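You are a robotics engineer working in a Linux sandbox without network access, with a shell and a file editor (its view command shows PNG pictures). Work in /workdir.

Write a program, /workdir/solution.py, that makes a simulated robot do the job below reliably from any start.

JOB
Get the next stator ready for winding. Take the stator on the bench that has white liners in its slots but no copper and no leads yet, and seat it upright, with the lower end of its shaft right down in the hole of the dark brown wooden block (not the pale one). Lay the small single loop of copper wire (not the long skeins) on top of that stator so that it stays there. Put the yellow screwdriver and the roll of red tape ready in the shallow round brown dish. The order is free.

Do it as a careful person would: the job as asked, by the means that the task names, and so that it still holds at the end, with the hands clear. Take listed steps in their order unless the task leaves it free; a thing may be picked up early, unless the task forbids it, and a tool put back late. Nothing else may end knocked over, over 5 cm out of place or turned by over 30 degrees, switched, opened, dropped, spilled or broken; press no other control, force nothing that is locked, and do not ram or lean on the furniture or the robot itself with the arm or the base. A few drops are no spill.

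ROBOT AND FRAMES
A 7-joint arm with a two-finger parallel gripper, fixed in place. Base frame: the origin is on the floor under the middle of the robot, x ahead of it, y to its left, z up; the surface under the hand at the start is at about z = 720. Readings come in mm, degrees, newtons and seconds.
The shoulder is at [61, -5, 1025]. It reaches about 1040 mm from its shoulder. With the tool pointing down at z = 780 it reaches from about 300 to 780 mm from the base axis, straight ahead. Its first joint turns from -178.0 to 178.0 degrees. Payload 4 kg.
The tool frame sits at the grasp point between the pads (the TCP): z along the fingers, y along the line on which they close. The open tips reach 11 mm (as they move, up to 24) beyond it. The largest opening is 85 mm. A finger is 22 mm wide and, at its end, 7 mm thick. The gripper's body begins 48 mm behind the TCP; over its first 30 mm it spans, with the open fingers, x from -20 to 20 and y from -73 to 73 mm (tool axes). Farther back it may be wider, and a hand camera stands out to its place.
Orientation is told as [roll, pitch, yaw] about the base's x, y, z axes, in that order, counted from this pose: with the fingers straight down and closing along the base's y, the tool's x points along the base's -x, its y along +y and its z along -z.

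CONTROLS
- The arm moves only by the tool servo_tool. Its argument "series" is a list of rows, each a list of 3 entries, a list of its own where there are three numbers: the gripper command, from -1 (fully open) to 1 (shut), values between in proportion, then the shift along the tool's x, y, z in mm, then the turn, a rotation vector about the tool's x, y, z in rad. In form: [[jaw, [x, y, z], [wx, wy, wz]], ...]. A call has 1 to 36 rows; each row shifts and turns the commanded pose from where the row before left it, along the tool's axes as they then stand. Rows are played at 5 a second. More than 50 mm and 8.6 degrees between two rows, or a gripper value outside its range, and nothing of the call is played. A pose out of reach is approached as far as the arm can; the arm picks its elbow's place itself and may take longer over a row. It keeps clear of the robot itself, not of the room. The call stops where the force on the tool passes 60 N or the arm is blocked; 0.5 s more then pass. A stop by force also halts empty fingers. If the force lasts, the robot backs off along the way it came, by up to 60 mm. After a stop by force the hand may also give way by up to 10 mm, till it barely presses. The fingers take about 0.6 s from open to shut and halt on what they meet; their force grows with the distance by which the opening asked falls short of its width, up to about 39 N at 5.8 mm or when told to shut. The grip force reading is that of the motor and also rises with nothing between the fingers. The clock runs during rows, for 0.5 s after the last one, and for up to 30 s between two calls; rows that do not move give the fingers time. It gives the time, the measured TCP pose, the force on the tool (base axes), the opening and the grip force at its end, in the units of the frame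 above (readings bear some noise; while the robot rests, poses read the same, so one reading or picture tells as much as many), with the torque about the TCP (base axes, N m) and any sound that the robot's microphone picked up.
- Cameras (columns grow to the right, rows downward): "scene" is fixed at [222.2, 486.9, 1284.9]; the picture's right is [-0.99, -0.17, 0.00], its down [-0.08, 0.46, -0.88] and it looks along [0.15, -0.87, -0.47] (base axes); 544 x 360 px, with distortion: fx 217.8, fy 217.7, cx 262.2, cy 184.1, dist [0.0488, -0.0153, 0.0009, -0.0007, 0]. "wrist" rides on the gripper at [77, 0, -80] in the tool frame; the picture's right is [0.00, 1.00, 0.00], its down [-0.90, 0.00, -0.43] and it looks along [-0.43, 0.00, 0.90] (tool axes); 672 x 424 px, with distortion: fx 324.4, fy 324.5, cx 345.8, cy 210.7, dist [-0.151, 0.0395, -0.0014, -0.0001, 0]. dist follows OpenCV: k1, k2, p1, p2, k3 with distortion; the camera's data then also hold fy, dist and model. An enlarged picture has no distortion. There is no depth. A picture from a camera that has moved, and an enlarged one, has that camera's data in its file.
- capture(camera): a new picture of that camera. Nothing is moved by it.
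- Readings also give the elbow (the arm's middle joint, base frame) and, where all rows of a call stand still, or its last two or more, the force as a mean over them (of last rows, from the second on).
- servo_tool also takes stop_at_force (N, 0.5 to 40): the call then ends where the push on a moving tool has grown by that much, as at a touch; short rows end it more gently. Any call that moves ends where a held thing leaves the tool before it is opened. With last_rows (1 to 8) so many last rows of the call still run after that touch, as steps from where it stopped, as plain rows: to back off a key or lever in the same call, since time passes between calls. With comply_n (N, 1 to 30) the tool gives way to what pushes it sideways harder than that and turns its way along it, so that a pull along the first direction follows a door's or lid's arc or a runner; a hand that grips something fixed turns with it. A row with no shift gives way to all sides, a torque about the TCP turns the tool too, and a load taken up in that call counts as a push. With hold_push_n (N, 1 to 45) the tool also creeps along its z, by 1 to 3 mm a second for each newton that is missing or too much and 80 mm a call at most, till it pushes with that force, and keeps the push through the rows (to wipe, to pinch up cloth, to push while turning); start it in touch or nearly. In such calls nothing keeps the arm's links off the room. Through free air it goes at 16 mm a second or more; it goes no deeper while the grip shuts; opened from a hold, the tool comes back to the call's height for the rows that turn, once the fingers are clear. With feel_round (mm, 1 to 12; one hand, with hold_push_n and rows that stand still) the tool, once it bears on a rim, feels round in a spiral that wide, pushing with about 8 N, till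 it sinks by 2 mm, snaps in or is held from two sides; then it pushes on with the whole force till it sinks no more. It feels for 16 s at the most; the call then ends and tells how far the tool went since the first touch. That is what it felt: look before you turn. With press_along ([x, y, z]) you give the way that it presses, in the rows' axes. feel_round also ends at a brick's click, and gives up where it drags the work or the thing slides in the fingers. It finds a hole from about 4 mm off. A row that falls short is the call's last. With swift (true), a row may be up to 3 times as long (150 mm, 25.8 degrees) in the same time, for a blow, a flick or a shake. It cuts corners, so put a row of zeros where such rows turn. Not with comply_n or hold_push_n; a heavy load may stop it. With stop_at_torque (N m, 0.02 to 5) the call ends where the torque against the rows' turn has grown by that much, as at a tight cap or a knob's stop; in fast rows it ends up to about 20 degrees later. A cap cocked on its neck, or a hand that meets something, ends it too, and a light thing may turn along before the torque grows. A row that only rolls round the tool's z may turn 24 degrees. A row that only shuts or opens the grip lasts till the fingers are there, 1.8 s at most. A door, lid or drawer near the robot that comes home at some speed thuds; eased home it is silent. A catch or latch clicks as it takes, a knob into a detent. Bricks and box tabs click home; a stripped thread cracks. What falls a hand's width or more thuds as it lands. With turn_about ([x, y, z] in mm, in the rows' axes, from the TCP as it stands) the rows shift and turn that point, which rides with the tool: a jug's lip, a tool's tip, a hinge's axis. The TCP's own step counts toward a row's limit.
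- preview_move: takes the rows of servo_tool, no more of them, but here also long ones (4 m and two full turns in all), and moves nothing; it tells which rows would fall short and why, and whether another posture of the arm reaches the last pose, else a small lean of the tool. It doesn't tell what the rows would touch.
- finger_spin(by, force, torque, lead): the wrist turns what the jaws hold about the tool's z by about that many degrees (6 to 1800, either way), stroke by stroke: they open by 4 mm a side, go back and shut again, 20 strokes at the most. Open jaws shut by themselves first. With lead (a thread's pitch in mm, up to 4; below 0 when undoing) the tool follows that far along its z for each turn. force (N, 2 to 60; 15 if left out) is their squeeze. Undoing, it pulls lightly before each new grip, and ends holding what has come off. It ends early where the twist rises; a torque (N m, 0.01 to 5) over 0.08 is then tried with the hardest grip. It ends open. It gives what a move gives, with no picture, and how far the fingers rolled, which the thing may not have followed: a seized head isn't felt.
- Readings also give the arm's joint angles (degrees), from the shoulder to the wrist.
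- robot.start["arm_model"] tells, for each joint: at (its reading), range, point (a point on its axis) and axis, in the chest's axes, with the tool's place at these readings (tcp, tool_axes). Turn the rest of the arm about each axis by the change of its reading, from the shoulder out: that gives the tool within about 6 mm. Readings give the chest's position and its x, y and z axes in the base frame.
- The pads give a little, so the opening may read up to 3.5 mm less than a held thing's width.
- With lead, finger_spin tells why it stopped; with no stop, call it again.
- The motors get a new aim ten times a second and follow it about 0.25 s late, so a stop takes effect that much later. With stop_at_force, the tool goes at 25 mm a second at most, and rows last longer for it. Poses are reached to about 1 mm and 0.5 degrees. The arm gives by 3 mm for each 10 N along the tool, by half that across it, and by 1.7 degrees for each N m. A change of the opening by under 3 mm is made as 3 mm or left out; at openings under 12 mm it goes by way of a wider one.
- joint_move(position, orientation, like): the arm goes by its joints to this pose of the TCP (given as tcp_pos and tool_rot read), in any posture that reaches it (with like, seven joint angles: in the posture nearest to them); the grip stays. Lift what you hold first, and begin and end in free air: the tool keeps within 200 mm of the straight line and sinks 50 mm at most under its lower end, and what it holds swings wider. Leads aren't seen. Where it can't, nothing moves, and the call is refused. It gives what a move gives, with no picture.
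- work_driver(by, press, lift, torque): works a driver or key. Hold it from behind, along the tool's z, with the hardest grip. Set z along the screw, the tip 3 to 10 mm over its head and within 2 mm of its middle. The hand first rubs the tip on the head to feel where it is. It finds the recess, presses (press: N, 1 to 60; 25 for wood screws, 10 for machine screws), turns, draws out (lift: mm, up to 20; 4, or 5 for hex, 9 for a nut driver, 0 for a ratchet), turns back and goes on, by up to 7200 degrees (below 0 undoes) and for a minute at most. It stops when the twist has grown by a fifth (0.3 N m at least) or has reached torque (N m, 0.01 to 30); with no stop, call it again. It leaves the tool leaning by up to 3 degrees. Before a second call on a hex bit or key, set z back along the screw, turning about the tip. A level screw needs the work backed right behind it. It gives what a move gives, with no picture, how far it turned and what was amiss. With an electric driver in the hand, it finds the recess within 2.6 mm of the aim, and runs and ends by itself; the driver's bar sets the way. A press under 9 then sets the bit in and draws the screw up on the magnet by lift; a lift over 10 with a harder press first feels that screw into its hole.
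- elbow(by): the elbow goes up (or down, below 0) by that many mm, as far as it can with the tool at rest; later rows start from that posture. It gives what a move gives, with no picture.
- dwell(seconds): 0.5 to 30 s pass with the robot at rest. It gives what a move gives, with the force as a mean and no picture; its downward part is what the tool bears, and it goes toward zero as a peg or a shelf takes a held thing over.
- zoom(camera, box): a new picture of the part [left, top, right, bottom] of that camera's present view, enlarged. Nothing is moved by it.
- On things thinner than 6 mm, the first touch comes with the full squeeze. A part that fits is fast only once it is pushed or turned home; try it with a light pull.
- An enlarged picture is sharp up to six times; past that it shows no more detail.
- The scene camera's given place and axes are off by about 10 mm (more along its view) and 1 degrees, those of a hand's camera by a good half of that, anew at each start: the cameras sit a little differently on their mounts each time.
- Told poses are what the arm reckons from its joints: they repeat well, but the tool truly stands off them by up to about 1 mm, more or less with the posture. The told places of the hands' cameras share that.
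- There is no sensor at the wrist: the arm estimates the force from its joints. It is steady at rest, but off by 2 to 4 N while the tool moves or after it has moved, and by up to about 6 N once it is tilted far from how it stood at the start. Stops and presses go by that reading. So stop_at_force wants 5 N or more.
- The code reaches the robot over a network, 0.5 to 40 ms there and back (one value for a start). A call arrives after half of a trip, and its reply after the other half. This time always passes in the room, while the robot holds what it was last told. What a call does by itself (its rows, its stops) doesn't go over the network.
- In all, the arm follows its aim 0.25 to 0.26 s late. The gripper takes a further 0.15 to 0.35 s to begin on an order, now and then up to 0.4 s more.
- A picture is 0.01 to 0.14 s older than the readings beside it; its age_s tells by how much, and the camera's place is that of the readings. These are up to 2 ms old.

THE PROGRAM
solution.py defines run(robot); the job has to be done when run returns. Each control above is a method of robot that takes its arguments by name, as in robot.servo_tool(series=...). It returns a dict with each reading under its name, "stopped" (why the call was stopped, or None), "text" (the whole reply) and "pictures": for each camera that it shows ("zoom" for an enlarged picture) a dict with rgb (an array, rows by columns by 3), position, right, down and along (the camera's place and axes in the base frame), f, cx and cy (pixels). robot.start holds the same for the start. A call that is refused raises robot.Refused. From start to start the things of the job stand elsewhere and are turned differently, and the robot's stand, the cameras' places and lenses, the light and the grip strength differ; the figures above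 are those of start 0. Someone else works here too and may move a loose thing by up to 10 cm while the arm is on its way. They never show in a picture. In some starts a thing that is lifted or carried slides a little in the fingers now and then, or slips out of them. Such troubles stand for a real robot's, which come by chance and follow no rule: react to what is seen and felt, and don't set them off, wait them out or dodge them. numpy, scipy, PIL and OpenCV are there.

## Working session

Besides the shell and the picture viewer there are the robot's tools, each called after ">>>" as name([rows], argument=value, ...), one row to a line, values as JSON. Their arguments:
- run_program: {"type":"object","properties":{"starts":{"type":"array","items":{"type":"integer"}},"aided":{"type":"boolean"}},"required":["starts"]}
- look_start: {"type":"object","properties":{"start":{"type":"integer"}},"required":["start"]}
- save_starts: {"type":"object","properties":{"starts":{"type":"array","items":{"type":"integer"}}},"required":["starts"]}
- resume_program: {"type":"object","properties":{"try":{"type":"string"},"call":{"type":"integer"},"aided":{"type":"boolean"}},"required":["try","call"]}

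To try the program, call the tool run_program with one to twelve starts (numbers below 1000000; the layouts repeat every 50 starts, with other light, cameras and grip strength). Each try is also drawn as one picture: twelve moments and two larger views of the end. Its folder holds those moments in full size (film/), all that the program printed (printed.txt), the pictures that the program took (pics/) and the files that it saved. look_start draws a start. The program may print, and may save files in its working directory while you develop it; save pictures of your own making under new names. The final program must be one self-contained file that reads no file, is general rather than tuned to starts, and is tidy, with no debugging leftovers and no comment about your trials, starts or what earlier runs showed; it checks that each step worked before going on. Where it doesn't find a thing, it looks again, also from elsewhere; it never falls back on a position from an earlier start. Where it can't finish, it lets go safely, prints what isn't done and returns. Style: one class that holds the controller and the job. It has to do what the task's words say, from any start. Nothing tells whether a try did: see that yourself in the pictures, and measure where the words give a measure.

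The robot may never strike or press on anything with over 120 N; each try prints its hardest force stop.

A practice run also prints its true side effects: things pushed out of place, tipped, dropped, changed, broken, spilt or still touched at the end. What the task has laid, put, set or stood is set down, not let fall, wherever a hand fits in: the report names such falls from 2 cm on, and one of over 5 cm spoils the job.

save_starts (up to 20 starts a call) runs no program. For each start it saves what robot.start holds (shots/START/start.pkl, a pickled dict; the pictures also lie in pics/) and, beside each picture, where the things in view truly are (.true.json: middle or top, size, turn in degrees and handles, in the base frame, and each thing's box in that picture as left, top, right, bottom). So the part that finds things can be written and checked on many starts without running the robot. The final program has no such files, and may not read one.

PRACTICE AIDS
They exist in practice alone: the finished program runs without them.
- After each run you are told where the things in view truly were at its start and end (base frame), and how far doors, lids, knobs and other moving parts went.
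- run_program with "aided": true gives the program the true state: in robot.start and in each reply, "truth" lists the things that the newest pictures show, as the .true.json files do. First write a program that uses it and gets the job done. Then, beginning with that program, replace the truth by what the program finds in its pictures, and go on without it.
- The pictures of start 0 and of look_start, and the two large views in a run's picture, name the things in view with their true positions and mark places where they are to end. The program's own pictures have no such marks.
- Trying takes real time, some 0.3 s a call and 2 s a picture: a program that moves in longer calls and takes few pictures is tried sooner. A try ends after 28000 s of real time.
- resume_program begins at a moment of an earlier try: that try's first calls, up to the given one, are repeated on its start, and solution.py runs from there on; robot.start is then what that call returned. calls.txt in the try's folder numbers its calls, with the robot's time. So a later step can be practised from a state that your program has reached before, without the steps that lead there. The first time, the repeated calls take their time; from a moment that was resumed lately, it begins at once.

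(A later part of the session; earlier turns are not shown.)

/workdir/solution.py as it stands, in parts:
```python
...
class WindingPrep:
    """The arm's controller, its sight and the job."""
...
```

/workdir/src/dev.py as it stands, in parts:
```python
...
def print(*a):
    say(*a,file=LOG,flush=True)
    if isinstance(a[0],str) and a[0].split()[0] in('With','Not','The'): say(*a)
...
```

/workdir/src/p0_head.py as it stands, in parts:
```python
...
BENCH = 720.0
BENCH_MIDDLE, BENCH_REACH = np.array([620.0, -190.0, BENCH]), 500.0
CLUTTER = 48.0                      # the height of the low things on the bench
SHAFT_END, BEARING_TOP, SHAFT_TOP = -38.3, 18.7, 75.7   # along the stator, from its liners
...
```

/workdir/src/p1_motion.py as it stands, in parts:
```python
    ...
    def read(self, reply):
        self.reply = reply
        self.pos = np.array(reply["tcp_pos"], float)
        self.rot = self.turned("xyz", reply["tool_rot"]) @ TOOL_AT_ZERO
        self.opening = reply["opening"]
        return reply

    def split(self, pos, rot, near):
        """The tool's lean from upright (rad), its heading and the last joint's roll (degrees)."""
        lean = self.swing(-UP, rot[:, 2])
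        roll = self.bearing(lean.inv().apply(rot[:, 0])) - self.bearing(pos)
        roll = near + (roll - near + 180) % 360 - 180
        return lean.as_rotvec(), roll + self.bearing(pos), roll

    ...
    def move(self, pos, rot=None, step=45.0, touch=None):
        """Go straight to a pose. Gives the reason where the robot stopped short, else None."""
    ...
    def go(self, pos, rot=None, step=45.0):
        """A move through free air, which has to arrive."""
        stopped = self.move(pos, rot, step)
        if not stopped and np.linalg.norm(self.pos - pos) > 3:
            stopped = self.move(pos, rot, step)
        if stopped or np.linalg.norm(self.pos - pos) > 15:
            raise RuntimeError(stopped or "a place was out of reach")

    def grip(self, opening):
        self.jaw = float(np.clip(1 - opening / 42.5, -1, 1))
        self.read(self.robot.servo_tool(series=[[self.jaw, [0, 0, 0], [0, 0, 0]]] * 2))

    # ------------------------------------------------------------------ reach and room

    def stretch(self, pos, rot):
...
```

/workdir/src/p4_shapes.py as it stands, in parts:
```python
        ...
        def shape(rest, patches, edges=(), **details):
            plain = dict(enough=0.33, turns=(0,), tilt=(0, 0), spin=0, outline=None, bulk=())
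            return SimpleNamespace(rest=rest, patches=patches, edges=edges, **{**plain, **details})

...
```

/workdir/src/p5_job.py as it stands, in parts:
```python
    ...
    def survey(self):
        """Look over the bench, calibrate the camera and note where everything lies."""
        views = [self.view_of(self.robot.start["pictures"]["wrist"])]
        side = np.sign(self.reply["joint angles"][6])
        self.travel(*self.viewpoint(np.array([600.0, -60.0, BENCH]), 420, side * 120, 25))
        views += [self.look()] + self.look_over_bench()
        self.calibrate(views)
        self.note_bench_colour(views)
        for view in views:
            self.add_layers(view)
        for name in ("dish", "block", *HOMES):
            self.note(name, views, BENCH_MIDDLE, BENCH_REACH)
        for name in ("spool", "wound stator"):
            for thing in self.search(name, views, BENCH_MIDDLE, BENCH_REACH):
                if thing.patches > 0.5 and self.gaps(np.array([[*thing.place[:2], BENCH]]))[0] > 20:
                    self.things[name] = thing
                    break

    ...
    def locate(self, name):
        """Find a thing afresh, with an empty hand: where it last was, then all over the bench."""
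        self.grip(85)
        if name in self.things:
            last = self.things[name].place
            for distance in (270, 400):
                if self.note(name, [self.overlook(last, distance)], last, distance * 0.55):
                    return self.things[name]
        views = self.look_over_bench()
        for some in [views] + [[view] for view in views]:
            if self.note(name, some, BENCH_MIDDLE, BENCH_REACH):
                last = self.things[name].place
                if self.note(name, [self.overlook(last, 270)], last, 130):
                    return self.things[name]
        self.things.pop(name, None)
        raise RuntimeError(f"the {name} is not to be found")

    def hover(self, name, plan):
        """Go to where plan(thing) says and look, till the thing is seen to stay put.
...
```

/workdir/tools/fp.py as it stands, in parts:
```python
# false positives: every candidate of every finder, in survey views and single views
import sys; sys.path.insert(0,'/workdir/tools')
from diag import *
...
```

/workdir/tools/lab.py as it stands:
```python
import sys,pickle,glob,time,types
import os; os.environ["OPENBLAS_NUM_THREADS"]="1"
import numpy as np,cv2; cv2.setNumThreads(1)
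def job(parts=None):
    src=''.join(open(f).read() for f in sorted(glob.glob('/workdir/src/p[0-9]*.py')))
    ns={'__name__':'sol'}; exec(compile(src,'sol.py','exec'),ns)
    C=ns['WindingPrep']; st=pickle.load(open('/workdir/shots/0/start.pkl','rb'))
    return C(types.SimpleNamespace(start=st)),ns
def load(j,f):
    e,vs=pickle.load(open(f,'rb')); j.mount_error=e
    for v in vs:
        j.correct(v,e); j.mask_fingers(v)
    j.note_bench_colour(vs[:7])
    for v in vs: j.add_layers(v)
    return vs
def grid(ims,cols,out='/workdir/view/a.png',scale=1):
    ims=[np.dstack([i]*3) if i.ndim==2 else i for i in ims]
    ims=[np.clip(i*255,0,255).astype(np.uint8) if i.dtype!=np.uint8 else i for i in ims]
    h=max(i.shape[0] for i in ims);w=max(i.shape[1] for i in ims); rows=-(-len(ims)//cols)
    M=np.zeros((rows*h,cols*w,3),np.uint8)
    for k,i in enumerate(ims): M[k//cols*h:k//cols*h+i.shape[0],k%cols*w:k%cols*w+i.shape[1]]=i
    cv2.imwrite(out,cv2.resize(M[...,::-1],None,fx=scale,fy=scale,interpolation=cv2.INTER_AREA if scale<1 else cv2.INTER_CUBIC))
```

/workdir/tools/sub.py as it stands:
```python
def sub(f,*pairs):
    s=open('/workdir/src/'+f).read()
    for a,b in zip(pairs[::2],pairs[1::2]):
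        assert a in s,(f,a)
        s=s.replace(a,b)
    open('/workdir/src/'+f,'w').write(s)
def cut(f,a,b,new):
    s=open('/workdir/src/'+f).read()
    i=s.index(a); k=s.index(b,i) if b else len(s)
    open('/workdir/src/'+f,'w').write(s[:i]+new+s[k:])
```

```bash
cd /workdir && tools/lg 016_start23 70 112 | cut -c1-170; grep -a "half-wound" runs/01[56]*/log.txt | cut -c1-110
```

```text
 #70 servo t=139 [779.9 66.4 817.9] [-22 42 158] op 14.4 F [1.3 0 -12.1] q [152 -63 128 97 128 31 -116] 
 #71 servo t=142 [761.1 73.9 820.4] [-22 42 158] op 14.4 F [0.8 0 -11.4] q [151 -63 126 101 130 34 -118] 
 #72 servo t=143 [742 78.8 821.8] [-22 42 158] op 14.4 F [1.4 1 -12.6] q [150 -63 125 105 132 37 -121] 
 #73 servo t=144 [741.3 79.2 836.2] [-22 42 158] op 14.4 F [-0.6 0.1 -11.6] q [150 -60 125 105 130 36 -120] 
 #74 servo t=145 [741.9 79.6 861.3] [-22 42 158] op 14.4 F [0.2 0.8 -11.4] q [150 -57 125 105 125 34 -117] 
 #75 servo t=150 [548.6 -11.9 871.3] [0 55 -95] op 14.4 F [0.6 0.2 -10.4] q [128 -57 144 89 157 -64 -56] 
 truth lined stator [549.0, -7.0, 843.0] 10.0 13
 #76 LOOK 16 hover
HOLD stator [-32.9 -0.2 33.1] moved [4.5 -0.2 5.8] turned [0.6 12.4 0.2] e0.51 p0.87
NOTE block (([429.9, 79.2, 765]), 'yaw 0 tilt 0.0 p0.81 e0.61')
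 #77 servo t=154 [429.9 80.3 865.2] [0 42 -95] op 14.4 F [-0.4 -0.2 -12.1] q [129 -40 140 121 152 -39 -55] 
 truth lined stator [430.0, 79.0, 837.0] 11.0 0
 #78 LOOK 17 seat_stator
HOLD stator [-32.5 -0.3 33.6] moved [0.4 -0.1 0.5] turned [-0.1 0.6 -0.2] e0.37 p0.87
 #79 servo t=156 [430.5 81.7 856.2] [-0 42 -95] op 14.4 F [-0.1 -0.4 -11.5] q [130 -41 141 121 153 -38 -55] 
 #80 servo t=159 [430.5 80.9 830.6] [0 42 -95] op 14.4 F [-0.6 0 -10.9] q [131 -45 142 122 153 -34 -53] stopped in row 11: the force on the tool changed by as much as was
LOWER 0.6
 #81 servo t=160 [430.3 80.8 830.6] [0 42 -95] op 43.6 F [-0.6 0 0.9] q [131 -45 142 122 153 -34 -53] 
 #82 servo t=163 [427.4 47.4 907.8] [0 42 -95] op 43.6 F [-0.4 0.2 1.1] q [124 -34 140 117 154 -50 -57] 
 #83 servo t=164 [427.3 47.8 906.7] [0 42 -95] op 85.3 F [-0.6 0.3 1.9] q [124 -34 140 117 154 -50 -57] 
 #84 servo t=166 [428.8 72.1 952.8] [-0 16 -100] op 85.3 F [0.2 0.9 0] q [150 -15 150 113 170 -52 -93] 
 truth lined stator [430.0, 79.0, 802.0] 10.0 0
 #85 LOOK 18 overlook
NOTE stator (([429.3, 78.5, 784.6]), 'yaw 10 tilt 0.1 p0.83 e0.50')
CONFIRM stator True 
 #86 servo t=169 [428.8 71.9 952.5] [-0 16 -100] op 85.3 F [0.1 0.8 -0.1] q [150 -15 150 113 170 -52 -93] 
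 #87 servo t=172 [616.2 1.4 852.7] [6 2 -31] op 85.3 F [0.2 0.6 -0.6] q [171 -43 175 80 176 -56 -24] 
 #88 servo t=173 [638.9 -7.4 840.3] [7 2 -22] op 85.3 F [-0.3 0.7 -1.4] q [170 -47 174 76 176 -57 -14] 
With the loop: a place was out of reach.
 #89 servo t=175 [637.6 -13.8 910.1] [7 1 -22] op 85.3 F [-0.9 -0.2 -0.6] q [169 -42 174 71 176 -67 -15] 
 #90 servo t=176 [637.6 -13.8 910] [7 1 -22] op 85.3 F [-1 -0.6 -0.8] q [169 -42 174 71 176 -67 -15] 
 #91 servo t=178 [434.4 75.2 952.9] [-0 15 -40] op 85.3 F [0.3 -0.8 0.2] q [169 -24 165 98 175 -71 -42] 
 #92 LOOK 19 overlook
NOTE stator (([429.2, 78.9, 785.1]), 'yaw 11 tilt 0.1 p0.85 e0.51')
NOTE loop False
 #93 servo t=182 [434.7 75.1 952.8] [-0 15 -40] op 85.3 F [0.2 -0.9 0.1] q [169 -24 165 98 175 -71 -41] 
 #94 servo t=184 [713.2 -40.5 892] [-0 15 -100] op 85.3 F [-1.1 -0.6 -0.3] q [163 -55 169 49 174 -76 -88] 
 #95 LOOK 20 overlook
NOTE loop (([714.2, -34.2, 724]), 'yaw 3 tilt 0.0 p0.73 e0.61')
CONFIRM loop False [0.1 0 0.1 0 0 0.7]
 #96 servo t=186 [713 -40.4 892.5] [0 15 -100] op 85.3 F [-0.9 -0.9 -0.3] q [163 -55 169 49 174 -76 -88] 
 #97 servo t=188 [710 -36.3 835.6] [8 3 -34] op 85.3 F [0 0.4 0] q [168 -57 174 54 176 -69 -25] 
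 #98 servo t=189 [710.1 -36 827.7] [8 2 -25] op 85.3 F [-0.2 0 0.2] q [168 -57 174 55 176 -67 -16] 
With the loop: a place was out of reach.
 #99 servo t=191 [708.3 -42.7 896.7] [8 2 -25] op 85.3 F [-0.3 -0.3 -0.9] q [168 -54 174 50 176 -76 -16] 
 #100 servo t=192 [708.4 -42.6 896.7] [8 2 -25] op 85.3 F [-0.1 -0.3 -0.8] q [168 -54 174 50 176 -76 -16] 
 #101 servo t=194 [433.8 73.5 953.7] [-0 15 -40] op 85.3 F [1.5 0.8 -0.3] q [169 -24 165 98 176 -71 -41] 
 #102 servo t=195 [435.1 74.7 953.3] [0 16 -40] op 85.3 F [0.9 0.5 -1.2] q [169 -24 165 98 175 -71 -41] 
 #103 LOOK 21 overlook
NOTE stator (([429.4, 78.6, 783.9]), 'yaw 11 tilt 0.4 p0.86 e0.51')
NOTE loop False
 #104 servo t=199 [435.1 74.7 953.2] [0 16 -40] op 85.3 F [1.1 0.4 -1.2] q [169 -24 165 98 175 -71 -41] 
 #105 servo t=202 [714.2 -39.7 892.2] [-0 15 -100] op 85.3 F [-1.4 0.5 0.6] q [163 -56 169 48 173 -77 -88] 
 #106 LOOK 22 overlook
NOTE loop (([714.6, -34.4, 724]), 'yaw 3 tilt 0.0 p0.74 e0.62')
CONFIRM loop False [0 0 0 0 0 0.1]
 #107 servo t=203 [713.8 -39.6 892.7] [0 15 -100] op 85.3 F [-1.4 0.6 0.4] q [163 -56 169 49 173 -77 -88] 
 #108 servo t=206 [710.9 -36 838.2] [7 4 -38] op 85.3 F [0.1 0.2 -0.7] q [169 -57 174 53 176 -69 -29] 
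 #109 servo t=206 [710.7 -35.7 829.2] [8 2 -28] op 85.3 F [-0.3 0 -0.1] q [169 -57 174 55 176 -68 -18] 
With the loop: a place was out of reach.
 #110 servo t=208 [708.3 -42.6 899.3] [8 2 -28] op 85.3 F [0.3 0.3 -1] q [168 -54 174 50 176 -77 -19] 
 #111 servo t=209 [708.2 -42.5 899] [8 2 -28] op 85.3 F [0.2 0.2 -0.9] q [168 -54 174 50 176 -77 -19] 
 #112 servo t=212 [435 74.7 953.5] [0 16 -40] op 85.3 F [0.4 0.4 -0.9] q [168 -24 164 98 175 -71 -42] 
runs/015_start7/log.txt:      truth half-wound stator [817.0, -65.0, 778.0] -82.0 24
runs/016_start18/log.txt:      truth half-wound stator [827.0, -84.0, 779.0] -12.0 21
runs/016_start20/log.txt:      truth half-wound stator [816.0, -65.0, 778.0] -78.0 24
```

```bash
cd /workdir && grep -a CAL runs/016_start18/log.txt; tools/lg 016_start18 48 82 | cut -c1-170
```

```text
CAL [ 3.  11.3 11.7  0.1  0.3  0.4] [44.   1.6  0.6] [('spool', array([885. , 152.5, 812. ]), 0.87), ('wound stator', array([820., -80., 765.]), 0.64)]
 #48 servo t=106 [311.5 -315.5 769.5] [-0 15 -148] op 32.8 F [0.4 1.8 0.4] q [-88 46 -38 114 25 30 70] 
 #49 servo t=108 [310.8 -315.6 829.8] [-0 15 -148] op 32.8 F [1.4 0.5 -3] q [-93 40 -44 112 20 39 72] 
 #50 servo t=110 [310.8 -315.6 829.7] [-0 15 -148] op 85.1 F [1.3 0.5 -3] q [-93 40 -44 112 20 39 72] 
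 #51 servo t=111 [305.1 -300.1 929.4] [0 16 -140] op 85.1 F [0.2 0.7 -0.7] q [-102 32 -56 106 12 56 83] 
 truth taped screwdriver [344.0, -294.0, 751.0] 32.0 32
 #52 LOOK 12 overlook
NOTE dish (([314.3, -293.6, 760]), 'yaw 0 tilt 0.0 p0.69 e0.78')
NOTE screwdriver (([315.1, -313.2, 741.8]), 'yaw 27 tilt 7.0 p0.81 e0.62')
CONFIRM screwdriver True 
 #53 servo t=114 [305.2 -300.1 929.3] [0 16 -140] op 85.1 F [0.1 0.9 -0.6] q [-101 32 -56 106 12 56 83] 
 #54 servo t=118 [854.7 21.4 917.9] [0 30 -160] op 85.1 F [-1.3 1.2 -0.2] q [-13 58 -28 49 17 48 15] 
 #55 servo t=119 [855.2 20.2 920.2] [-0 31 -160] op 85.1 F [-1.1 1.4 -1.6] q [-13 58 -29 50 17 47 15] 
 #56 LOOK 13 overlook
NOTE stator (([905.8, 38.7, 759.2]), 'yaw -1 tilt 18.3 p0.77 e0.60')
 #57 servo t=122 [855.1 20.3 919.9] [-0 31 -160] op 50.4 F [-1.1 1.4 -1.5] q [-13 58 -29 50 17 47 15] 
 #58 servo t=124 [867.7 14.8 877.5] [-23 44 162] op 50.4 F [-0.3 -0.7 -1.4] q [-16 56 -23 74 9 7 -7] 
 #59 LOOK 14 hover
NOTE stator (([905.9, 38.7, 758.5]), 'yaw -2 tilt 18.2 p0.71 e0.62')
 #60 servo t=126 [867.7 14.9 877.4] [-23 44 163] op 50.4 F [-0.3 -0.7 -1.3] q [-16 56 -23 74 9 7 -7] 
 #61 servo t=128 [883.8 18.9 828.3] [-23 45 162] op 50.4 F [-0.3 -0.2 0.8] q [-14 62 -21 72 9 2 -6] 
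 #62 servo t=130 [912.1 25.7 802.2] [-23 44 162] op 50.4 F [-2 -0.6 -0.7] q [-12 67 -22 63 10 5 -5] 
 #63 servo t=132 [911.9 25.5 802.2] [-23 44 162] op 14.3 F [-2.2 -0.4 -1.4] q [-13 67 -22 63 10 5 -5] 
 #64 servo t=133 [891.9 28 803.7] [-23 44 162] op 14.0 F [-0.3 0.7 -7.2] q [-13 65 -21 69 10 2 -6] 
 #65 servo t=134 [872 28.7 804] [-23 44 163] op 14.0 F [0.5 1.5 -10.9] q [-13 63 -20 74 9 -1 -6] 
 #66 servo t=136 [851.9 31.5 810.7] [-23 44 162] op 14.0 F [0.2 -0.4 -13.6] q [-14 60 -20 80 9 -4 -6] 
 #67 servo t=138 [832.2 36.5 813.2] [-23 44 162] op 14.0 F [-0.6 0 -11.3] q [-13 58 -20 84 8 -7 -7] 
 #68 servo t=139 [814.7 44.2 814.5] [-23 44 162] op 14.0 F [-0.6 -0.4 -13.4] q [-12 56 -19 89 7 -10 -7] 
 #69 servo t=140 [796.7 54.6 816.7] [-23 44 162] op 14.0 F [-1.9 -0.4 -12.8] q [-11 54 -18 93 6 -12 -8] 
 #70 servo t=142 [781.3 66.5 819.6] [-23 44 162] op 14.0 F [-0.8 0 -12.4] q [-9 53 -16 96 4 -15 -8] 
 #71 servo t=143 [762.3 73.5 821.8] [-23 44 162] op 14.0 F [0.2 -1.3 -13] q [-8 51 -16 100 3 -17 -8] 
 #72 servo t=145 [743.8 79.2 822.4] [-23 44 162] op 14.0 F [-0.5 -0.1 -12.2] q [-7 50 -15 104 2 -20 -8] 
 #73 servo t=147 [743 79.8 837.3] [-23 44 162] op 14.0 F [-1.3 -1.2 -13.8] q [-7 48 -15 104 2 -18 -8] 
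 #74 servo t=148 [742.7 79.5 860.9] [-23 44 162] op 14.0 F [0.3 -0.4 -13.1] q [-8 45 -16 104 1 -15 -8] 
 #75 servo t=152 [540.9 -20.5 871] [0 55 -100] op 14.0 F [1.1 1.5 -10.2] q [-68 86 -87 91 35 62 72] 
 truth lined stator [542.0, -17.0, 844.0] 4.0 11
 truth half-wound stator [827.0, -84.0, 779.0] -12.0 21
 #76 LOOK 15 hover
HOLD stator [-32.4 0.4 33.2] moved [5 0.4 6.5] turned [3.8 10.7 -3.4] e0.49 p0.87
NOTE block (([430.7, 80.2, 765]), 'yaw 1 tilt 0.0 p0.78 e0.58')
 #77 servo t=156 [430.1 80.7 864.9] [-0 44 -100] op 14.0 F [0.8 -0.6 -11.7] q [-67 70 -82 121 43 38 50] 
 truth lined stator [430.0, 80.0, 837.0] 5.0 0
 #78 LOOK 16 seat_stator
HOLD stator [-32.5 0.5 33.1] moved [-0.1 0 -0.1] turned [-0.1 0.2 0] e0.36 p0.87
 #79 servo t=158 [431.4 81.4 855.7] [-0 44 -100] op 14.0 F [-1 -0.5 -10.5] q [-66 70 -80 121 44 37 50] 
 #80 servo t=160 [430.8 80.1 829.8] [-0 44 -100] op 14.0 F [0.3 0.6 -9.3] q [-66 72 -76 122 47 34 50] stopped in row 11: the force on the tool changed by as much as was a
LOWER 0.1
 #81 servo t=162 [430.8 80.2 829.9] [-0 44 -100] op 44.8 F [0.4 1.1 0.5] q [-66 72 -76 122 47 34 50] 
 #82 servo t=164 [425.3 46.3 906.6] [-0 44 -100] op 44.8 F [-0.5 1.8 -3] q [-73 68 -88 118 36 47 54] 
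```

```bash
cd /workdir && tools/lg 016_start23 1 62 | grep -a "#" | grep -av LOOK | awk 'NR%2==1' | sed 's/ F \[[^]]*\]//; s/servo//' | cut -c1-110; python3 - <<'E'
import glob,re,numpy as np,pickle
for r in sorted(glob.glob('/workdir/runs/01[56]*')):
    Q=np.array([list(map(int,m.split())) for m in re.findall(r' q \[([^]]*)\]',open(r+'/log.txt').read())])
    print(r[-11:],Q[0],Q.min(0),Q.max(0))
print(pickle.load(open('/workdir/shots/0/start.pkl','rb'))['arm_model'])
E
```

```text
 #1  t=3 [550.3 27.8 1020.3] [0 1 -60] op 85.3 q [144 -42 107 79 40 87 86] 
 #4  t=9 [443.1 -444.6 1035.9] [-0 15 135] op 85.3 q [106 -31 143 74 20 65 -7] 
 #7  t=13 [439.3 -40.9 1036.5] [-0 16 180] op 85.3 q [105 2 118 112 -7 54 16] 
 #10  t=17 [678.6 -63.5 1011.6] [0 31 110] op 85.3 q [166 -44 137 66 60 84 -99] 
 #14  t=23 [695.8 83.3 952.5] [0 6 -110] op 85.3 q [161 -64 102 51 60 93 39] 
 #17  t=56 [437.1 -350 809.7] [0 0 -105] op 85.3 q [98 -71 100 92 71 80 68] 
 #20  t=59 [435.5 -350.8 784.7] [0 0 -105] op 85.3 q [98 -73 101 93 74 78 67] 
 #22  t=63 [435.7 -350.9 744.9] [-0 0 -105] op 60.5 q [99 -76 104 94 77 76 66] 
 #24  t=66 [435.8 -350.9 799.4] [-0 0 -105] op 60.5 q [98 -72 101 92 72 80 68] 
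 #27  t=70 [354.1 -169.8 819] [-0 2 -105] op 60.5 q [97 -62 95 125 68 70 38] 
 #30  t=75 [355.6 -171.8 752.3] [-1 2 -105] op 60.5 q [101 -69 104 126 78 66 33] stopped in row 9: the force o
 #32  t=78 [355.1 -171 813.1] [-1 2 -105] op 70.6 q [98 -63 96 124 68 70 38] 
 #34  t=81 [342 -222 927.9] [0 15 -100] op 85.3 q [83 -66 78 107 49 87 67] 
 #37  t=85 [673.2 -180 813] [0 0 -158] op 85.3 q [140 -71 115 59 60 80 11] 
 #40  t=89 [671.7 -182.8 788.2] [-0 0 -158] op 43.9 q [139 -72 116 60 61 78 10] 
 #42  t=93 [672.9 -182 747.8] [0 0 -158] op 18.4 q [139 -76 117 61 63 75 8] 
 #44  t=95 [673.4 -182 814.6] [0 0 -158] op 18.4 q [139 -71 114 59 61 81 10] 
 #47  t=101 [327.3 -237.2 788.9] [0 15 -165] op 18.4 q [78 -58 107 132 77 43 -7] 
 #49  t=104 [327.1 -236 768.1] [0 15 -165] op 32.8 q [80 -60 111 132 82 41 -10] 
 #51  t=107 [327.4 -236.5 828.3] [0 15 -165] op 85.3 q [75 -55 100 130 67 47 -1] 
 #54  t=112 [334.4 -218.2 927.4] [-0 15 -160] op 85.3 q [69 -50 82 122 48 60 12] 
 #57  t=118 [857.1 22.6 917.6] [0 30 -160] op 50.4 q [155 -68 111 51 61 58 -2] 
 #60  t=123 [868.8 18.2 878.2] [-22 42 158] op 50.4 q [156 -59 140 75 76 17 -67] 
 #62  t=127 [910.4 24.9 801.4] [-22 43 159] op 50.4 q [161 -70 142 64 80 16 -66] 
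015_start10 [ -20   30   -5   72    3   79 -106] [-100    2 -102   47    0  -22 -106] [ 23  94  20 125  77  89 157]
015_start11 [-21  32 -41  76  20  80 100] [-107    1  -94   47   -2  -17  -85] [ 20  91  13 131  77  89 152]
015_start12 [-13  28 -26  77  12  78 107] [-102    1  -90   47  -11  -16  -81] [ 16  88  16 133  74  88 156]
015_start13 [ -25   30  -15   72    8   79 -110] [-114    0 -100   48    1  -16 -162] [ 19  92  13 135  78  89 151]
/015_start6 [ -4  30  22  73 -10  79 -95] [ -82    1  -99   48  -10  -17 -144] [ 34  95  25 134  79  92 148]
/015_start7 [ -25   30  -15   72    8   79 -109] [-114    3  -98   36    2  -20 -109] [ 14  94  13 132  81  91 156]
/015_start8 [ -1  30  28  74 -13  79 -93] [ -92    1  -93   48  -13  -17 -132] [ 19  88  31 136  72  87 153]
/015_start9 [ -26   30  -17   72    9   79 -110] [-118    4  -88   42    2  -78 -110] [ 49  77  66 134 160  89  69]
016_start14 [ -6  27 -14  77   6  77 112] [-97   1 -89  47 -18 -21 -78] [ 20  87  27 134  74  88 157]
016_start15 [-19  31 -36  76  18  79 102] [-76   1 -90  48  -8 -14 -84] [ 25  85  11 131  70  88 151]
016_start16 [ -8  28 -18  76   8  78 110] [-91   1 -92  47 -15 -20 -80] [ 17  90  22 130  76  89 157]
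016_start17 [ -26   30  -17   72    9   79 -110] [-102    4 -100   47    2  -19 -110] [ 14  97  14 122  81  92 156]
016_start18 [ -9  28 -19  76   8  78 111] [-102    0  -88   44  -14  -20  -81] [ 17  86  22 122  74  87 158]
016_start19 [  4  26   3  78  -2  77 118] [ -72    0  -77   48  -35  -16 -113] [ 35  78  59 132  62  81 161]
016_start20 [ -8  28 -18  77   8  77 111] [-85   0 -91  46 -15 -17 -80] [ 17  89  23 136  75  89 157]
016_start21 [ -26   30  -16   72    9   79 -110] [ -98    3 -102   47    0  -20 -110] [ 14  95  15 134  82  92 156]
016_start22 [-22  32 -42  76  21  80 100] [-95   1 -94  41  -2 -18 -85] [ 10  91   4 122  78  90 156]
016_start23 [144 -42 107  79  40  87  86] [  69  -76   78   48   -7  -77 -121] [171   2 175 132 176  93  86]
016_start24 [ -19   29   -5   72    3   79 -106] [-113    2  -99   47   -1  -18 -106] [ 11  93  10 133  80  91 156]
016_start25 [ -26   30  -15   72    8   79 -110] [ -89    4  -99   47    1  -22 -110] [ 16  96  16 130  82  92 156]
{'at': [12.25, 29.21, 43.04, 81.01, -19.94, 77.53, -148.61], 'range': [[-175.0, 175.0], [-126.0, 126.0], [-175.0, 175.0], [2.0, 145.0], [-175.0, 175.0], [-117.0, 117.0], [-175.0, 175.0]], 'point': [[60.0, 0.0, -128.4], [61.1, -5.3, 0.0], [162.8, 10.3, 183.6], [265.9, 37.5, 365.1], [442.3, -63.2, 318.0], [530.6, -117.0, 295.2], [530.7, -116.9, 127.7]], 'axis': [[0.0, 0.0, 1.0], [-0.2122, 0.9772, 0.0], [-0.4769, -0.1036, -0.8729], [0.4271, 0.8406, -0.3331], [-0.8333, 0.5089, 0.2158], [0.5212, 0.8535, 0.0], [-0.0001, 0.0001, 1.0]], 'slides': [False, False, False, False, False, False, False], 'tcp': [530.8, -116.9, -14.3], 'tool_axes': [[-1.0, 0.0004, -0.0001], [0.0004, 1.0, -0.0001], [0.0001, -0.0001, -1.0]]}
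```

```bash
cd /workdir && python3 - <<'E'
import glob,re,numpy as np,pickle
for s in sorted(int(p.split('/')[-1]) for p in glob.glob('/workdir/shots/*')):
    d=pickle.load(open(f'shots/{s}/start.pkl','rb')); q=np.array(d['joint angles'])
    if q[1]<20 or abs(q[:5]).max()>85: print(s,q,d['tcp_pos'],d['tool_rot'])
print(s)
E
tools/lg 015_start9 55 115 | grep -a "#" | grep -av LOOK | awk 'NR%3==1' | sed 's/ F \[[^]]*\]//; s/servo//' | cut -c1-100
```

```text
3 [-20.5  23.4 -61.8  87.   20.7  81.9 137.7] [435.6, 149.3, 1062.2] [0.0, -0.1, -0.1]
4 [-45.1  42.5 -95.   87.6  42.8  95.3 133.3] [458.8, 23.6, 1062.1] [-0.3, -0.1, 0.2]
7 [ -49.5   19.5    1.5   89.5   -0.5   71.  -128.9] [338.5, -337.8, 1009.2] [0.0, 0.0, 0.0]
9 [ -55.4   15.9    1.1   85.5   -0.3   78.6 -123.5] [297.0, -351.4, 1058.0] [0.0, 0.0, 0.0]
10 [ -36.    13.2    9.1   92.    -2.1   74.9 -134.6] [352.9, -273.2, 1042.8] [0.0, 0.0, 0.0]
14 [  2.9  15.4 -31.3  83.6   7.9  83.3 145.8] [423.1, 180.1, 1086.0] [0.0, 0.0, 0.0]
16 [ -3.9  17.1 -35.4  90.3  10.1  75.7 147.1] [432.4, 156.4, 1042.3] [0.0, 0.0, 0.0]
17 [-4.830e+01  1.470e+01  1.000e-01  8.380e+01  0.000e+00  8.150e+01
 -1.317e+02] [338.8, -310.7, 1075.8] [0.0, 0.0, 0.0]
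18 [ -2.6  15.4 -36.8  97.5   9.8  70.3 143.4] [401.8, 170.2, 1017.2] [0.0, 0.0, 0.0]
19 [ 28.7  18.1 -14.8  80.3   4.6  82.2 136.5] [398.0, 276.2, 1073.5] [0.0, 0.0, 0.0]
20 [  4.6  15.2 -36.3  86.1   9.   81.6 138.7] [397.0, 211.8, 1077.4] [0.0, 0.0, -0.1]
21 [ -52.1   16.1    0.8   88.4   -0.3   75.5 -127.2] [317.1, -334.0, 1041.1] [0.0, -0.1, 0.0]
22 [-33.5  23.3 -64.4  86.4  21.   83.5 148.5] [453.0, 72.3, 1071.1] [0.0, -0.1, 0.0]
23 [122.1 -45.1  80.4  92.7  44.5  94.7 139.2] [459.1, -34.5, 1047.5] [0.1, -0.1, 0.0]
24 [ -34.4   22.4    9.7   89.3   -4.    68.6 -135.2] [402.6, -297.1, 988.8] [0.0, 0.0, 0.0]
25 [ -46.3   16.6    0.9   92.8   -0.4   70.8 -132.7] [345.1, -303.2, 1014.7] [0.1, 0.0, 0.0]
27 [-33.   23.2 -68.5  90.2  21.8  81.4 142.8] [433.8, 97.8, 1060.1] [0.0, 0.0, 0.0]
29 [-13.3  25.9 -47.3  92.5  20.   70.4 142.1] [463.4, 138.8, 992.3] [0.0, 0.0, 0.0]
30 [ -57.7   15.8    5.5   84.6   -1.5   79.6 -116.9] [262.9, -373.3, 1063.8] [-0.1, -0.1, -0.1]
32 [ -44.9   14.8   11.6   80.2   -2.9   85.3 -123.6] [312.1, -337.9, 1096.1] [0.0, 0.0, 0.0]
35 [ -56.8   21.     4.3   91.6   -1.7   67.5 -118.5] [282.8, -380.9, 987.5] [0.0, 0.0, 0.0]
36 [ -60.1   17.     1.    87.7   -0.3   75.3 -118.9] [269.6, -372.6, 1037.7] [0.0, 0.0, 0.0]
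38 [130.6 -41.3  87.7  96.4  41.4  86.6 133.3] [459.0, 32.1, 1021.7] [0.0, -0.1, -0.1]
39 [-37.5  25.5 -81.   86.5  25.1  89.3 137.1] [418.9, 103.7, 1096.8] [0.1, 0.0, 0.0]
39
 #55  t=116 [856 39.5 920.6] [0 30 -180] op 84.8 q [-11 59 -40 52 47 51 -26] 
 #60  t=122 [869.5 22.8 879.7] [-20 42 155] op 49.9 q [-10 55 -21 73 59 14 -66] 
 #63  t=127 [911.3 26.2 802.7] [-20 42 154] op 14.4 q [-8 66 -20 62 58 13 -64] 
 #66  t=131 [852.4 36 803.8] [-20 42 155] op 14.4 q [3 58 2 78 55 -2 -76] 
 #69  t=136 [796.1 55.6 818.4] [-20 41 155] op 14.4 q [14 52 16 92 44 -12 -74] 
 #72  t=141 [741.9 79.2 823.5] [-20 42 155] op 14.4 q [26 49 28 103 39 -20 -76] 
 #75  t=149 [540.3 -19.9 869.6] [-0 55 -100] op 14.4 q [-37 50 -9 93 133 -70 -40] 
 #80  t=156 [431.1 77.9 855.4] [-0 54 -100] op 14.4 q [-37 43 -14 121 123 -53 -24] 
 #83  t=162 [422.8 39.1 900.2] [-1 54 -101] op 44.9 q [-40 37 -10 118 130 -62 -30] 
 #87  t=170 [428.9 74.7 953.7] [-0 16 -100] op 84.8 q [1 14 3 112 160 -54 -86] 
 #91  t=178 [710 -33.1 747.2] [0 -0 4] op 70.8 q [8 65 27 57 152 -64 22] 
 #94  t=186 [712.4 -33.7 762.5] [-0 -0 4] op 33.6 q [8 64 28 56 152 -65 22] 
 #99  t=196 [431.9 80.2 903.3] [-0 -0 -40] op 33.6 q [48 25 48 112 157 -53 -28] 
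 #102  t=204 [430.6 79.5 827.1] [0 -0 -41] op 62.4 q [42 33 41 118 147 -41 -20] 
 #105  t=208 [435.8 75.9 953.2] [-0 15 -40] op 85.2 q [34 28 45 98 153 -78 -20] 
 #109  t=215 [301.6 -275 927.7] [-0 16 -80] op 85.2 q [-18 34 56 101 150 -78 4] 
 #114  t=222 [298.4 -274 928.5] [-0 16 -100] op 85.2 q [-17 34 62 104 145 -78 -8] 
```

```bash
cd /workdir && cat src/p[0-9]*.py > solution.py && cat >> solution.py <<'E'

def run(robot):
    j=WindingPrep(robot); np.set_printoptions(precision=1,suppress=True)
    def jm(p,o,like):
        try:
            r=j.read(robot.joint_move(position=p,orientation=o,like=like)); print(r['time_s'],r['tcp_pos'],r['tool_rot'],r['joint angles'],r['stopped']); print(r['text'][:300])
        except robot.Refused as e: print('refused',e)
    jm([520,-100,1030],[0,0,180],[0,30,0,80,0,75,0])
    jm([520,-100,1030],[0,0,0],[0,30,0,80,150,-75,0])
    jm([520,-100,1030],[0,0,180],[0,30,0,80,0,75,0])
E
```

```text
(no output)
```

>>> run_program(starts=[23], aided=true)

```text
start 23: the program ran to its end; ended at 29 s after 3 calls; force stops 0; side effects: none; picture: runs/017_start23/film.png
truly, at the start (base frame, mm): taped screwdriver middle [706.0, -168.0, 729.0], turned 21.0 degrees; ceiling fan cover middle [340.0, -153.0, 740.0], turned -12.0 degrees; insulating tape middle [436.0, -350.0, 729.0], turned -177.0 degrees; lined stator middle [909.0, 33.0, 776.0], turned -81.0 degrees; dark varnishing stand bore top [430.0, 80.0, 744.0], turned -90.0 degrees; small copper coil middle [714.0, -34.0, 723.0]; dark varnishing stand middle [430.0, 80.0, 742.0], turned -90.0 degrees; stator lead middle [827.0, -63.0, 825.0]; stator lead middle [831.0, -36.0, 810.0]; woven sack middle [757.0, -93.0, 721.0], its own corners [[537.0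, 196.0, 721.0], [558.0, -381.0, 722.0], [982.0, -398.0, 721.0], [995.0, 216.0, 721.0]], 100% lying open; stator lead middle [837.0, -31.0, 808.0]
truly, at the end (base frame, mm): taped screwdriver middle [706.0, -168.0, 729.0], turned 21.0 degrees; ceiling fan cover middle [340.0, -153.0, 740.0], turned -12.0 degrees; insulating tape middle [436.0, -350.0, 729.0], turned -177.0 degrees; lined stator middle [909.0, 33.0, 776.0], turned -81.0 degrees; dark varnishing stand bore top [430.0, 80.0, 744.0], turned -90.0 degrees; small copper coil middle [714.0, -34.0, 723.0]; dark varnishing stand middle [430.0, 80.0, 742.0], turned -90.0 degrees; woven sack middle [757.0, -93.0, 721.0], its own corners [[537.0, 196.0, 721.0], [558.0, -381.0, 722.0], [982.0, -398.0, 721.0], [995.0, 216.0, 721.0]], 100% lying open; flowered oilcloth middle [761.0, -107.0, 720.0], its own corners [[549.0, 186.0, 720.0], [566.0, -407.0, 720.0], [978.0, -413.0, 720.0], [985.0, 194.0, 720.0]], 100% lying open; pliers handle middle [756.0, -221.0, 730.0], turned to -0.0 degrees (shut 0.0, open 32.0); half-wound stator middle [820.0, -68.0, 778.0], turned -91.0 degrees; pliers middle [775.0, -236.0, 730.0], turned 38.0 degrees
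truly, parts that move: pliers handle turns from 0 (shut) to 32 (open) degrees: -0 at the start, -0 to -0 on the way, -0 at the end
7.1 [520.0, -99.8, 1030.0] [0.1, -0.1, 179.9] [-11.0, 23.1, 2.0, 80.2, -0.6, 76.9, 12.9] None
time_s: 7.1
tcp_pos: [520.0, -99.8, 1030.0]
tool_rot: [0.1, -0.1, 179.9]
ft_force: [-0.6, 1.2, -0.2]
wrist_torque: [-0.2, -0.18, -0.03]
opening: 85.3
gripper_force: 0.1
joint angles: [-11.0, 23.1, 2.0, 80.2, -0.6, 76.9, 12.9]
elbow: [221.2, -37.0, 1412.1]
chest position: [0.0, 0.2, 1024.8]
chest axe
18.4 [520.0, -99.6, 1029.6] [0.0, -0.1, -0.2] [-2.4, 23.1, 15.0, 80.8, 174.0, -76.8, 17.4] None
time_s: 18.4
tcp_pos: [520.0, -99.6, 1029.6]
tool_rot: [0.0, -0.1, -0.2]
ft_force: [-0.3, 0.8, 0.0]
wrist_torque: [-0.38, -0.02, 0.02]
opening: 85.3
gripper_force: 0.1
joint angles: [-2.4, 23.1, 15.0, 80.8, 174.0, -76.8, 17.4]
elbow: [225.8, -13.0, 1411.1]
chest position: [0.0, 0.2, 1024.8]
chest ax
28.8 [519.8, -100.4, 1029.6] [0.3, 0.0, -179.9] [-11.7, 23.0, 0.9, 80.5, -0.1, 76.5, 12.7] None
time_s: 28.8
tcp_pos: [519.8, -100.4, 1029.6]
tool_rot: [0.3, 0.0, -179.9]
ft_force: [0.4, -1.1, 0.6]
wrist_torque: [0.12, -0.01, 0.0]
opening: 85.3
gripper_force: 0.0
joint angles: [-11.7, 23.0, 0.9, 80.5, -0.1, 76.5, 12.7]
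elbow: [219.8, -37.8, 1412.2]
chest position: [0.0, 0.2, 1024.8]
chest axes
```

```bash
cd /workdir && python3 - <<'E'
import sys; sys.path.insert(0,'/workdir/tools')
from sub import *
sub('p1_motion.py','''    # ------------------------------------------------------------------ reach and room
''','''    def ready_hand(self):
        """Open the hand and, where the arm is wound up close to its joints' ends, bring it round."""
        self.grip(85)
        joints = self.reply["joint angles"]
        if min(joints[1], joints[5] + 20) < -10 or np.abs(joints[0:5:2]).max() > 125:
            self.move(np.r_[self.pos[:2], max(self.pos[2], BENCH + 200)])
            self.move(REST)
            self.read(self.robot.joint_move(position=REST.tolist(), orientation=[0, 0, 180], like=POSTURE))

    # ------------------------------------------------------------------ reach and room
''')
sub('p0_head.py','''CLUTTER =''','''REST = np.array([520.0, -100.0, 1030.0])    # a place for the hand, high over the bench
POSTURE = [0, 30, 0, 80, 0, 75, 0]          # joint angles with room to move every way
CLUTTER =''')
sub('p5_job.py','''        side = np.sign(self.reply["joint angles"][6])
''','''        self.ready_hand()
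        side = np.sign(self.reply["joint angles"][6])
''','''then all over the bench."""
        self.grip(85)''','''then all over the bench."""
        self.ready_hand()''','''        self.grip(85)
        return self.hover(name, plan)''','''        self.ready_hand()
        return self.hover(name, plan)''')
E
cat src/p[0-9]*.py > solution.py && cat >> solution.py <<'E'

import pickle
def run(robot):
    st=pickle.load(open('/workdir/shots/18/start.pkl','rb')); now=robot.start
    class R:
        start=st
        def __getattr__(s,k): return getattr(robot,k)
    j=WindingPrep(R()); j.read(now); j.jaw=1-50/42.5; np.set_printoptions(precision=1,suppress=True)
    def see():
        r=robot.capture(camera='scene'); print(j.pos,j.reply['ft_force'],[(t['name'][:8],t['centre'],t.get('yaw'),t.get('tilt')) for t in r['truth'] if 'stator' in t['name'] and 'bearing' not in t['name']])
    rot=j.rot; see()
    j.go(np.array([883.8,18.9,828.3]),rot,15); see()
    j.go(np.array([912.1,25.7,802.2]),rot,5); see(); j.grip(0)
    for p in ([891.9,28,805],[872,28.7,808],[851.9,31.5,814],[832.2,36.5,817],[814.7,44.2,818],[796.7,54.6,820],[781.3,66.5,823],[762,73,825],[743.8,79.2,826],[743,79,861]):
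        j.move(np.array(p),rot,7); see()
        if 790<p[0]<880: robot.zoom(camera='scene',box=[40,130,160,230])
E
python3 - <<'E'
import json,numpy as np
c=json.load(open('/workdir/shots/18/pics/000_scene.json')) if 0 else None
import glob; print(glob.glob('/workdir/shots/18/**',recursive=True))
t=json.load(open(glob.glob('/workdir/shots/18/**/*scene*.true.json',recursive=True)[0]))
for x in (t if isinstance(t,list) else t.get('things',t)):
    if 'stator' in str(x)[:40]: print(x)
E
```

```text
['/workdir/shots/18/', '/workdir/shots/18/start.pkl', '/workdir/shots/18/pics', '/workdir/shots/18/pics/000_wrist.true.json', '/workdir/shots/18/pics/000_scene.png', '/workdir/shots/18/pics/000_wrist.json', '/workdir/shots/18/pics/000_scene.json', '/workdir/shots/18/pics/000_scene.true.json', '/workdir/shots/18/pics/000_wrist.png']
{'name': 'lined stator', 'centre': [909.0, 33.0, 776.0], 'size': [123.0, 123.0, 114.0], 'yaw': -81.0, 'tilt': 19, 'foot_top_z': [697.0, 855.0], 'box': [338, 111, 368, 141]}
```

View /workdir/shots/18/pics/000_scene.png

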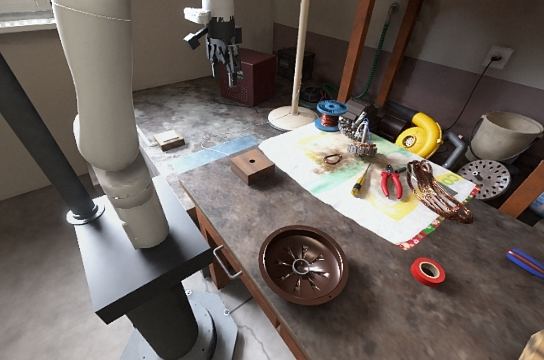

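```bash
cd /workdir && sed -i 's/box=\[40,130,160,230\]/box=[300,80,405,170]/' solution.py && sed -i "s/j.go(np.array(\[912.1,25.7,802.2\]),rot,5); see();/j.go(np.array([912.1,25.7,802.2]),rot,5); see(); robot.zoom(camera='scene',box=[300,80,405,170]);/; s/if 790<p\[0\]<880/if 770<p[0]<880/" solution.py; tail -8 solution.py
```

```text
    def see():
        r=robot.capture(camera='scene'); print(j.pos,j.reply['ft_force'],[(t['name'][:8],t['centre'],t.get('yaw'),t.get('tilt')) for t in r['truth'] if 'stator' in t['name'] and 'bearing' not in t['name']])
    rot=j.rot; see()
    j.go(np.array([883.8,18.9,828.3]),rot,15); see()
    j.go(np.array([912.1,25.7,802.2]),rot,5); see(); robot.zoom(camera='scene',box=[300,80,405,170]); j.grip(0)
    for p in ([891.9,28,805],[872,28.7,808],[851.9,31.5,814],[832.2,36.5,817],[814.7,44.2,818],[796.7,54.6,820],[781.3,66.5,823],[762,73,825],[743.8,79.2,826],[743,79,861]):
        j.move(np.array(p),rot,7); see()
        if 770<p[0]<880: robot.zoom(camera='scene',box=[300,80,405,170])
```

>>> resume_program(try="016_start18", call=60, aided=true)

```text
start 18: the program ran to its end; ended at 149 s after 33 calls; force stops 0; side effects: stator lined is still touched; picture: runs/018_start18/film.png
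truly, at the start (base frame, mm): taped screwdriver middle [706.0, -168.0, 729.0], turned 21.0 degrees; ceiling fan cover middle [314.0, -293.0, 740.0], turned 82.0 degrees; insulating tape middle [544.0, -470.0, 729.0], turned -180.0 degrees; lined stator middle [909.0, 33.0, 776.0], turned -81.0 degrees; dark varnishing stand bore top [430.0, 80.0, 744.0], turned -90.0 degrees; small copper coil middle [714.0, -34.0, 723.0]; dark varnishing stand middle [430.0, 80.0, 742.0], turned -90.0 degrees
truly, at the end (base frame, mm): taped screwdriver middle [344.0, -294.0, 751.0], turned 32.0 degrees; ceiling fan cover middle [314.0, -293.0, 740.0], turned 82.0 degrees; insulating tape middle [324.0, -253.0, 733.0], turned 179.0 degrees; lined stator middle [744.0, 86.0, 834.0], turned -76.0 degrees; dark varnishing stand bore top [430.0, 80.0, 744.0], turned -90.0 degrees; small copper coil middle [714.0, -34.0, 723.0]; stator bearing middle [745.0, 87.0, 831.0], turned to -0.6 degrees (shut 0.0, open 360.0); stator lead middle [821.0, -26.0, 808.0]; stator lead middle [815.0, -33.0, 809.0]; stator lead middle [814.0, -56.0, 823.0]; blue wire spool middle [891.0, 154.0, 766.0], turned -86.0 degrees; half-wound stator middle [819.0, -68.0, 778.0], turned -91.0 degrees; woven sack middle [757.0, -93.0, 721.0], its own corners [[537.0, 196.0, 721.0], [558.0, -381.0, 722.0], [982.0, -398.0, 721.0], [995.0, 216.0, 721.0]], 100% lying open; flowered oilcloth middle [761.0, -107.0, 720.0], its own corners [[549.0, 186.0, 720.0], [566.0, -407.0, 720.0], [978.0, -413.0, 720.0], [985.0, 194.0, 720.0]], 100% lying open; pliers handle middle [756.0, -221.0, 730.0], turned to -0.0 degrees (shut 0.0, open 32.0); dark varnishing stand middle [430.0, 80.0, 742.0], turned -90.0 degrees
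truly, parts that move: pliers handle turns from 0 (shut) to 32 (open) degrees: -0 at the start, -0 to -0 on the way, -0 at the end; stator bearing turns from 0 (shut) to 360 (open) degrees: 0 at the start, -0.6 to 0 on the way, -0.6 at the end; tape drawer slides from 0 (shut) to 320 (open) mm: 0 at the start, 0 to 0 on the way, 0 at the end; tool drawer slides from 0 (shut) to 320 (open) mm: 0 at the start, 0 to 0 on the way, 0 at the end
('lined st', [873.0, 37.0, 777.0], -76.0, 20), ('stator l', [818.0, -27.0, 808.0], None, None), ('stator l', [816.0, -34.0, 810.0], None, None), ('stator l', [808.0, -56.0, 820.0], None, None), ('half-wou', [819.0, -68.0, 778.0], -90.0, 24)]
[852.   31.6 817.1] [-1.1, 1.6, -12.2] [('lined st', [854.0, 39.0, 790.0], -77.0, 20), ('stator l', [814.0, -23.0, 805.0], None, None), ('stator l', [815.0, -33.0, 809.0], None, None), ('stator l', [796.0, -60.0, 826.0], None, None), ('half-wou', [819.0, -68.0, 778.0], -91.0, 24)]
[833.6  36.6 820.2] [-0.5, -0.2, -12.6] [('lined st', [835.0, 44.0, 793.0], -77.0, 20), ('stator l', [821.0, -26.0, 808.0], None, None), ('stator l', [815.0, -33.0, 809.0], None, None), ('stator l', [794.0, -65.0, 829.0], None, None), ('half-wou', [819.0, -68.0, 778.0], -91.0, 24)]
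[813.8  44.6 815.1] [-1.9, 0.2, -11.5] [('lined st', [815.0, 53.0, 788.0], -76.0, 20), ('stator l', [821.0, -26.0, 808.0], None, None), ('stator l', [815.0, -33.0, 809.0], None, None), ('stator l', [814.0, -56.0, 823.0], None, None), ('half-wou', [819.0, -68.0, 778.0], -91.0, 24)]
[796.6  53.9 820. ] [-1.0, -0.5, -13.7] [('lined st', [798.0, 62.0, 793.0], -77.0, 20), ('stator l', [821.0, -26.0, 808.0], None, None), ('stator l', [815.0, -33.0, 809.0], None, None), ('stator l', [814.0, -56.0, 823.0], None, None), ('half-wou', [819.0, -68.0, 778.0], -91.0, 24)]
[781.1  67.2 823.1] [-0.3, 0.9, -13.9] [('lined st', [783.0, 75.0, 796.0], -77.0, 20), ('stator l', [821.0, -26.0, 808.0], None, None), ('stator l', [815.0, -33.0, 809.0], None, None), ('stator l', [814.0, -56.0, 823.0], None, None), ('half-wou', [819.0, -68.0, 778.0], -91.0, 24)]
[762.4  72.7 825.2] [0.2, 1.4, -12.7] [('lined st', [764.0, 80.0, 798.0], -76.0, 20), ('stator l', [821.0, -26.0, 808.0], None, None), ('stator l', [815.0, -33.0, 809.0], None, None), ('stator l', [814.0, -56.0, 823.0], None, None), ('half-wou', [819.0, -68.0, 778.0], -91.0, 24)]
[743.6  79.2 826.4] [-1.4, -0.8, -13.8] [('lined st', [746.0, 87.0, 799.0], -77.0, 20), ('stator l', [821.0, -26.0, 808.0], None, None), ('stator l', [815.0, -33.0, 809.0], None, None), ('stator l', [814.0, -56.0, 823.0], None, None), ('half-wou', [819.0, -68.0, 778.0], -91.0, 24)]
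[742.5  78.5 861.1] [-0.9, 1.3, -13.9] [('lined st', [744.0, 86.0, 834.0], -76.0, 20), ('stator l', [821.0, -26.0, 808.0], None, None), ('stator l', [815.0, -33.0, 809.0], None, None), ('stator l', [814.0, -56.0, 823.0], None, None), ('half-wou', [819.0, -68.0, 778.0], -91.0, 24)]
```

```bash
cd /workdir && head -5 runs/018_start18/printed.txt | cut -c1-330; python3 - <<'E'
import sys; sys.path.insert(0,'/workdir/tools')
from lab import *
fs=sorted(glob.glob('/workdir/runs/018_start18/pics/*zoom*.png')); print(len(fs))
ims=[cv2.imread(f)[...,::-1] for f in fs[:6]]; print(ims[0].shape)
grid(ims,3,scale=1300/3/ims[0].shape[1])
E
```

```text
[867.8  15.1 877.4] [-0.3, -0.7, -1.3] [('lined st', [909.0, 33.0, 776.0], -81.0, 19), ('stator l', [837.0, -31.0, 808.0], None, None), ('stator l', [831.0, -36.0, 810.0], None, None), ('stator l', [827.0, -63.0, 825.0], None, None), ('half-wou', [820.0, -68.0, 778.0], -91.0, 24)]
[884.2  19.4 828.5] [0.2, -0.9, 1.4] [('lined st', [909.0, 33.0, 776.0], -81.0, 19), ('stator l', [838.0, -29.0, 804.0], None, None), ('stator l', [832.0, -36.0, 810.0], None, None), ('stator l', [830.0, -60.0, 819.0], None, None), ('half-wou', [820.0, -68.0, 778.0], -91.0, 24)]
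[912.8  25.4 802.3] [-2.8, -0.4, -0.8] [('lined st', [909.0, 33.0, 776.0], -81.0, 19), ('stator l', [836.0, -29.0, 807.0], None, None), ('stator l', [831.0, -36.0, 810.0], None, None), ('stator l', [826.0, -57.0, 819.0], None, None), ('half-wou', [820.0, -68.0, 778.0], -91.0, 24)]
[891.7  27.3 804.5] [-0.1, -1.3, -1.5] [('lined st', [892.0, 35.0, 777.0], -76.0, 17), ('stator l', [829.0, -28.0, 809.0], None, None), ('stator l', [826.0, -35.0, 811.0], None, None), ('stator l', [818.0, -57.0, 820.0], None, None), ('half-wou', [820.0, -68.0, 778.0], -90.0, 24)]
[871.2  29.4 804.1] [-0.4, 0.9, -6.9] [('lined st', [873.0, 37.0, 777.0], -76.0, 20), ('stator l', [818.0, -27.0, 808.0], None, None), ('stator l', [816.0, -34.0, 810.0], None, None), ('stator l', [808.0, -56.0, 820.0], None, None), ('half-wou', [819.0, -68.0, 778.0], -90.0, 24)]
7
(358, 544, 3)
```

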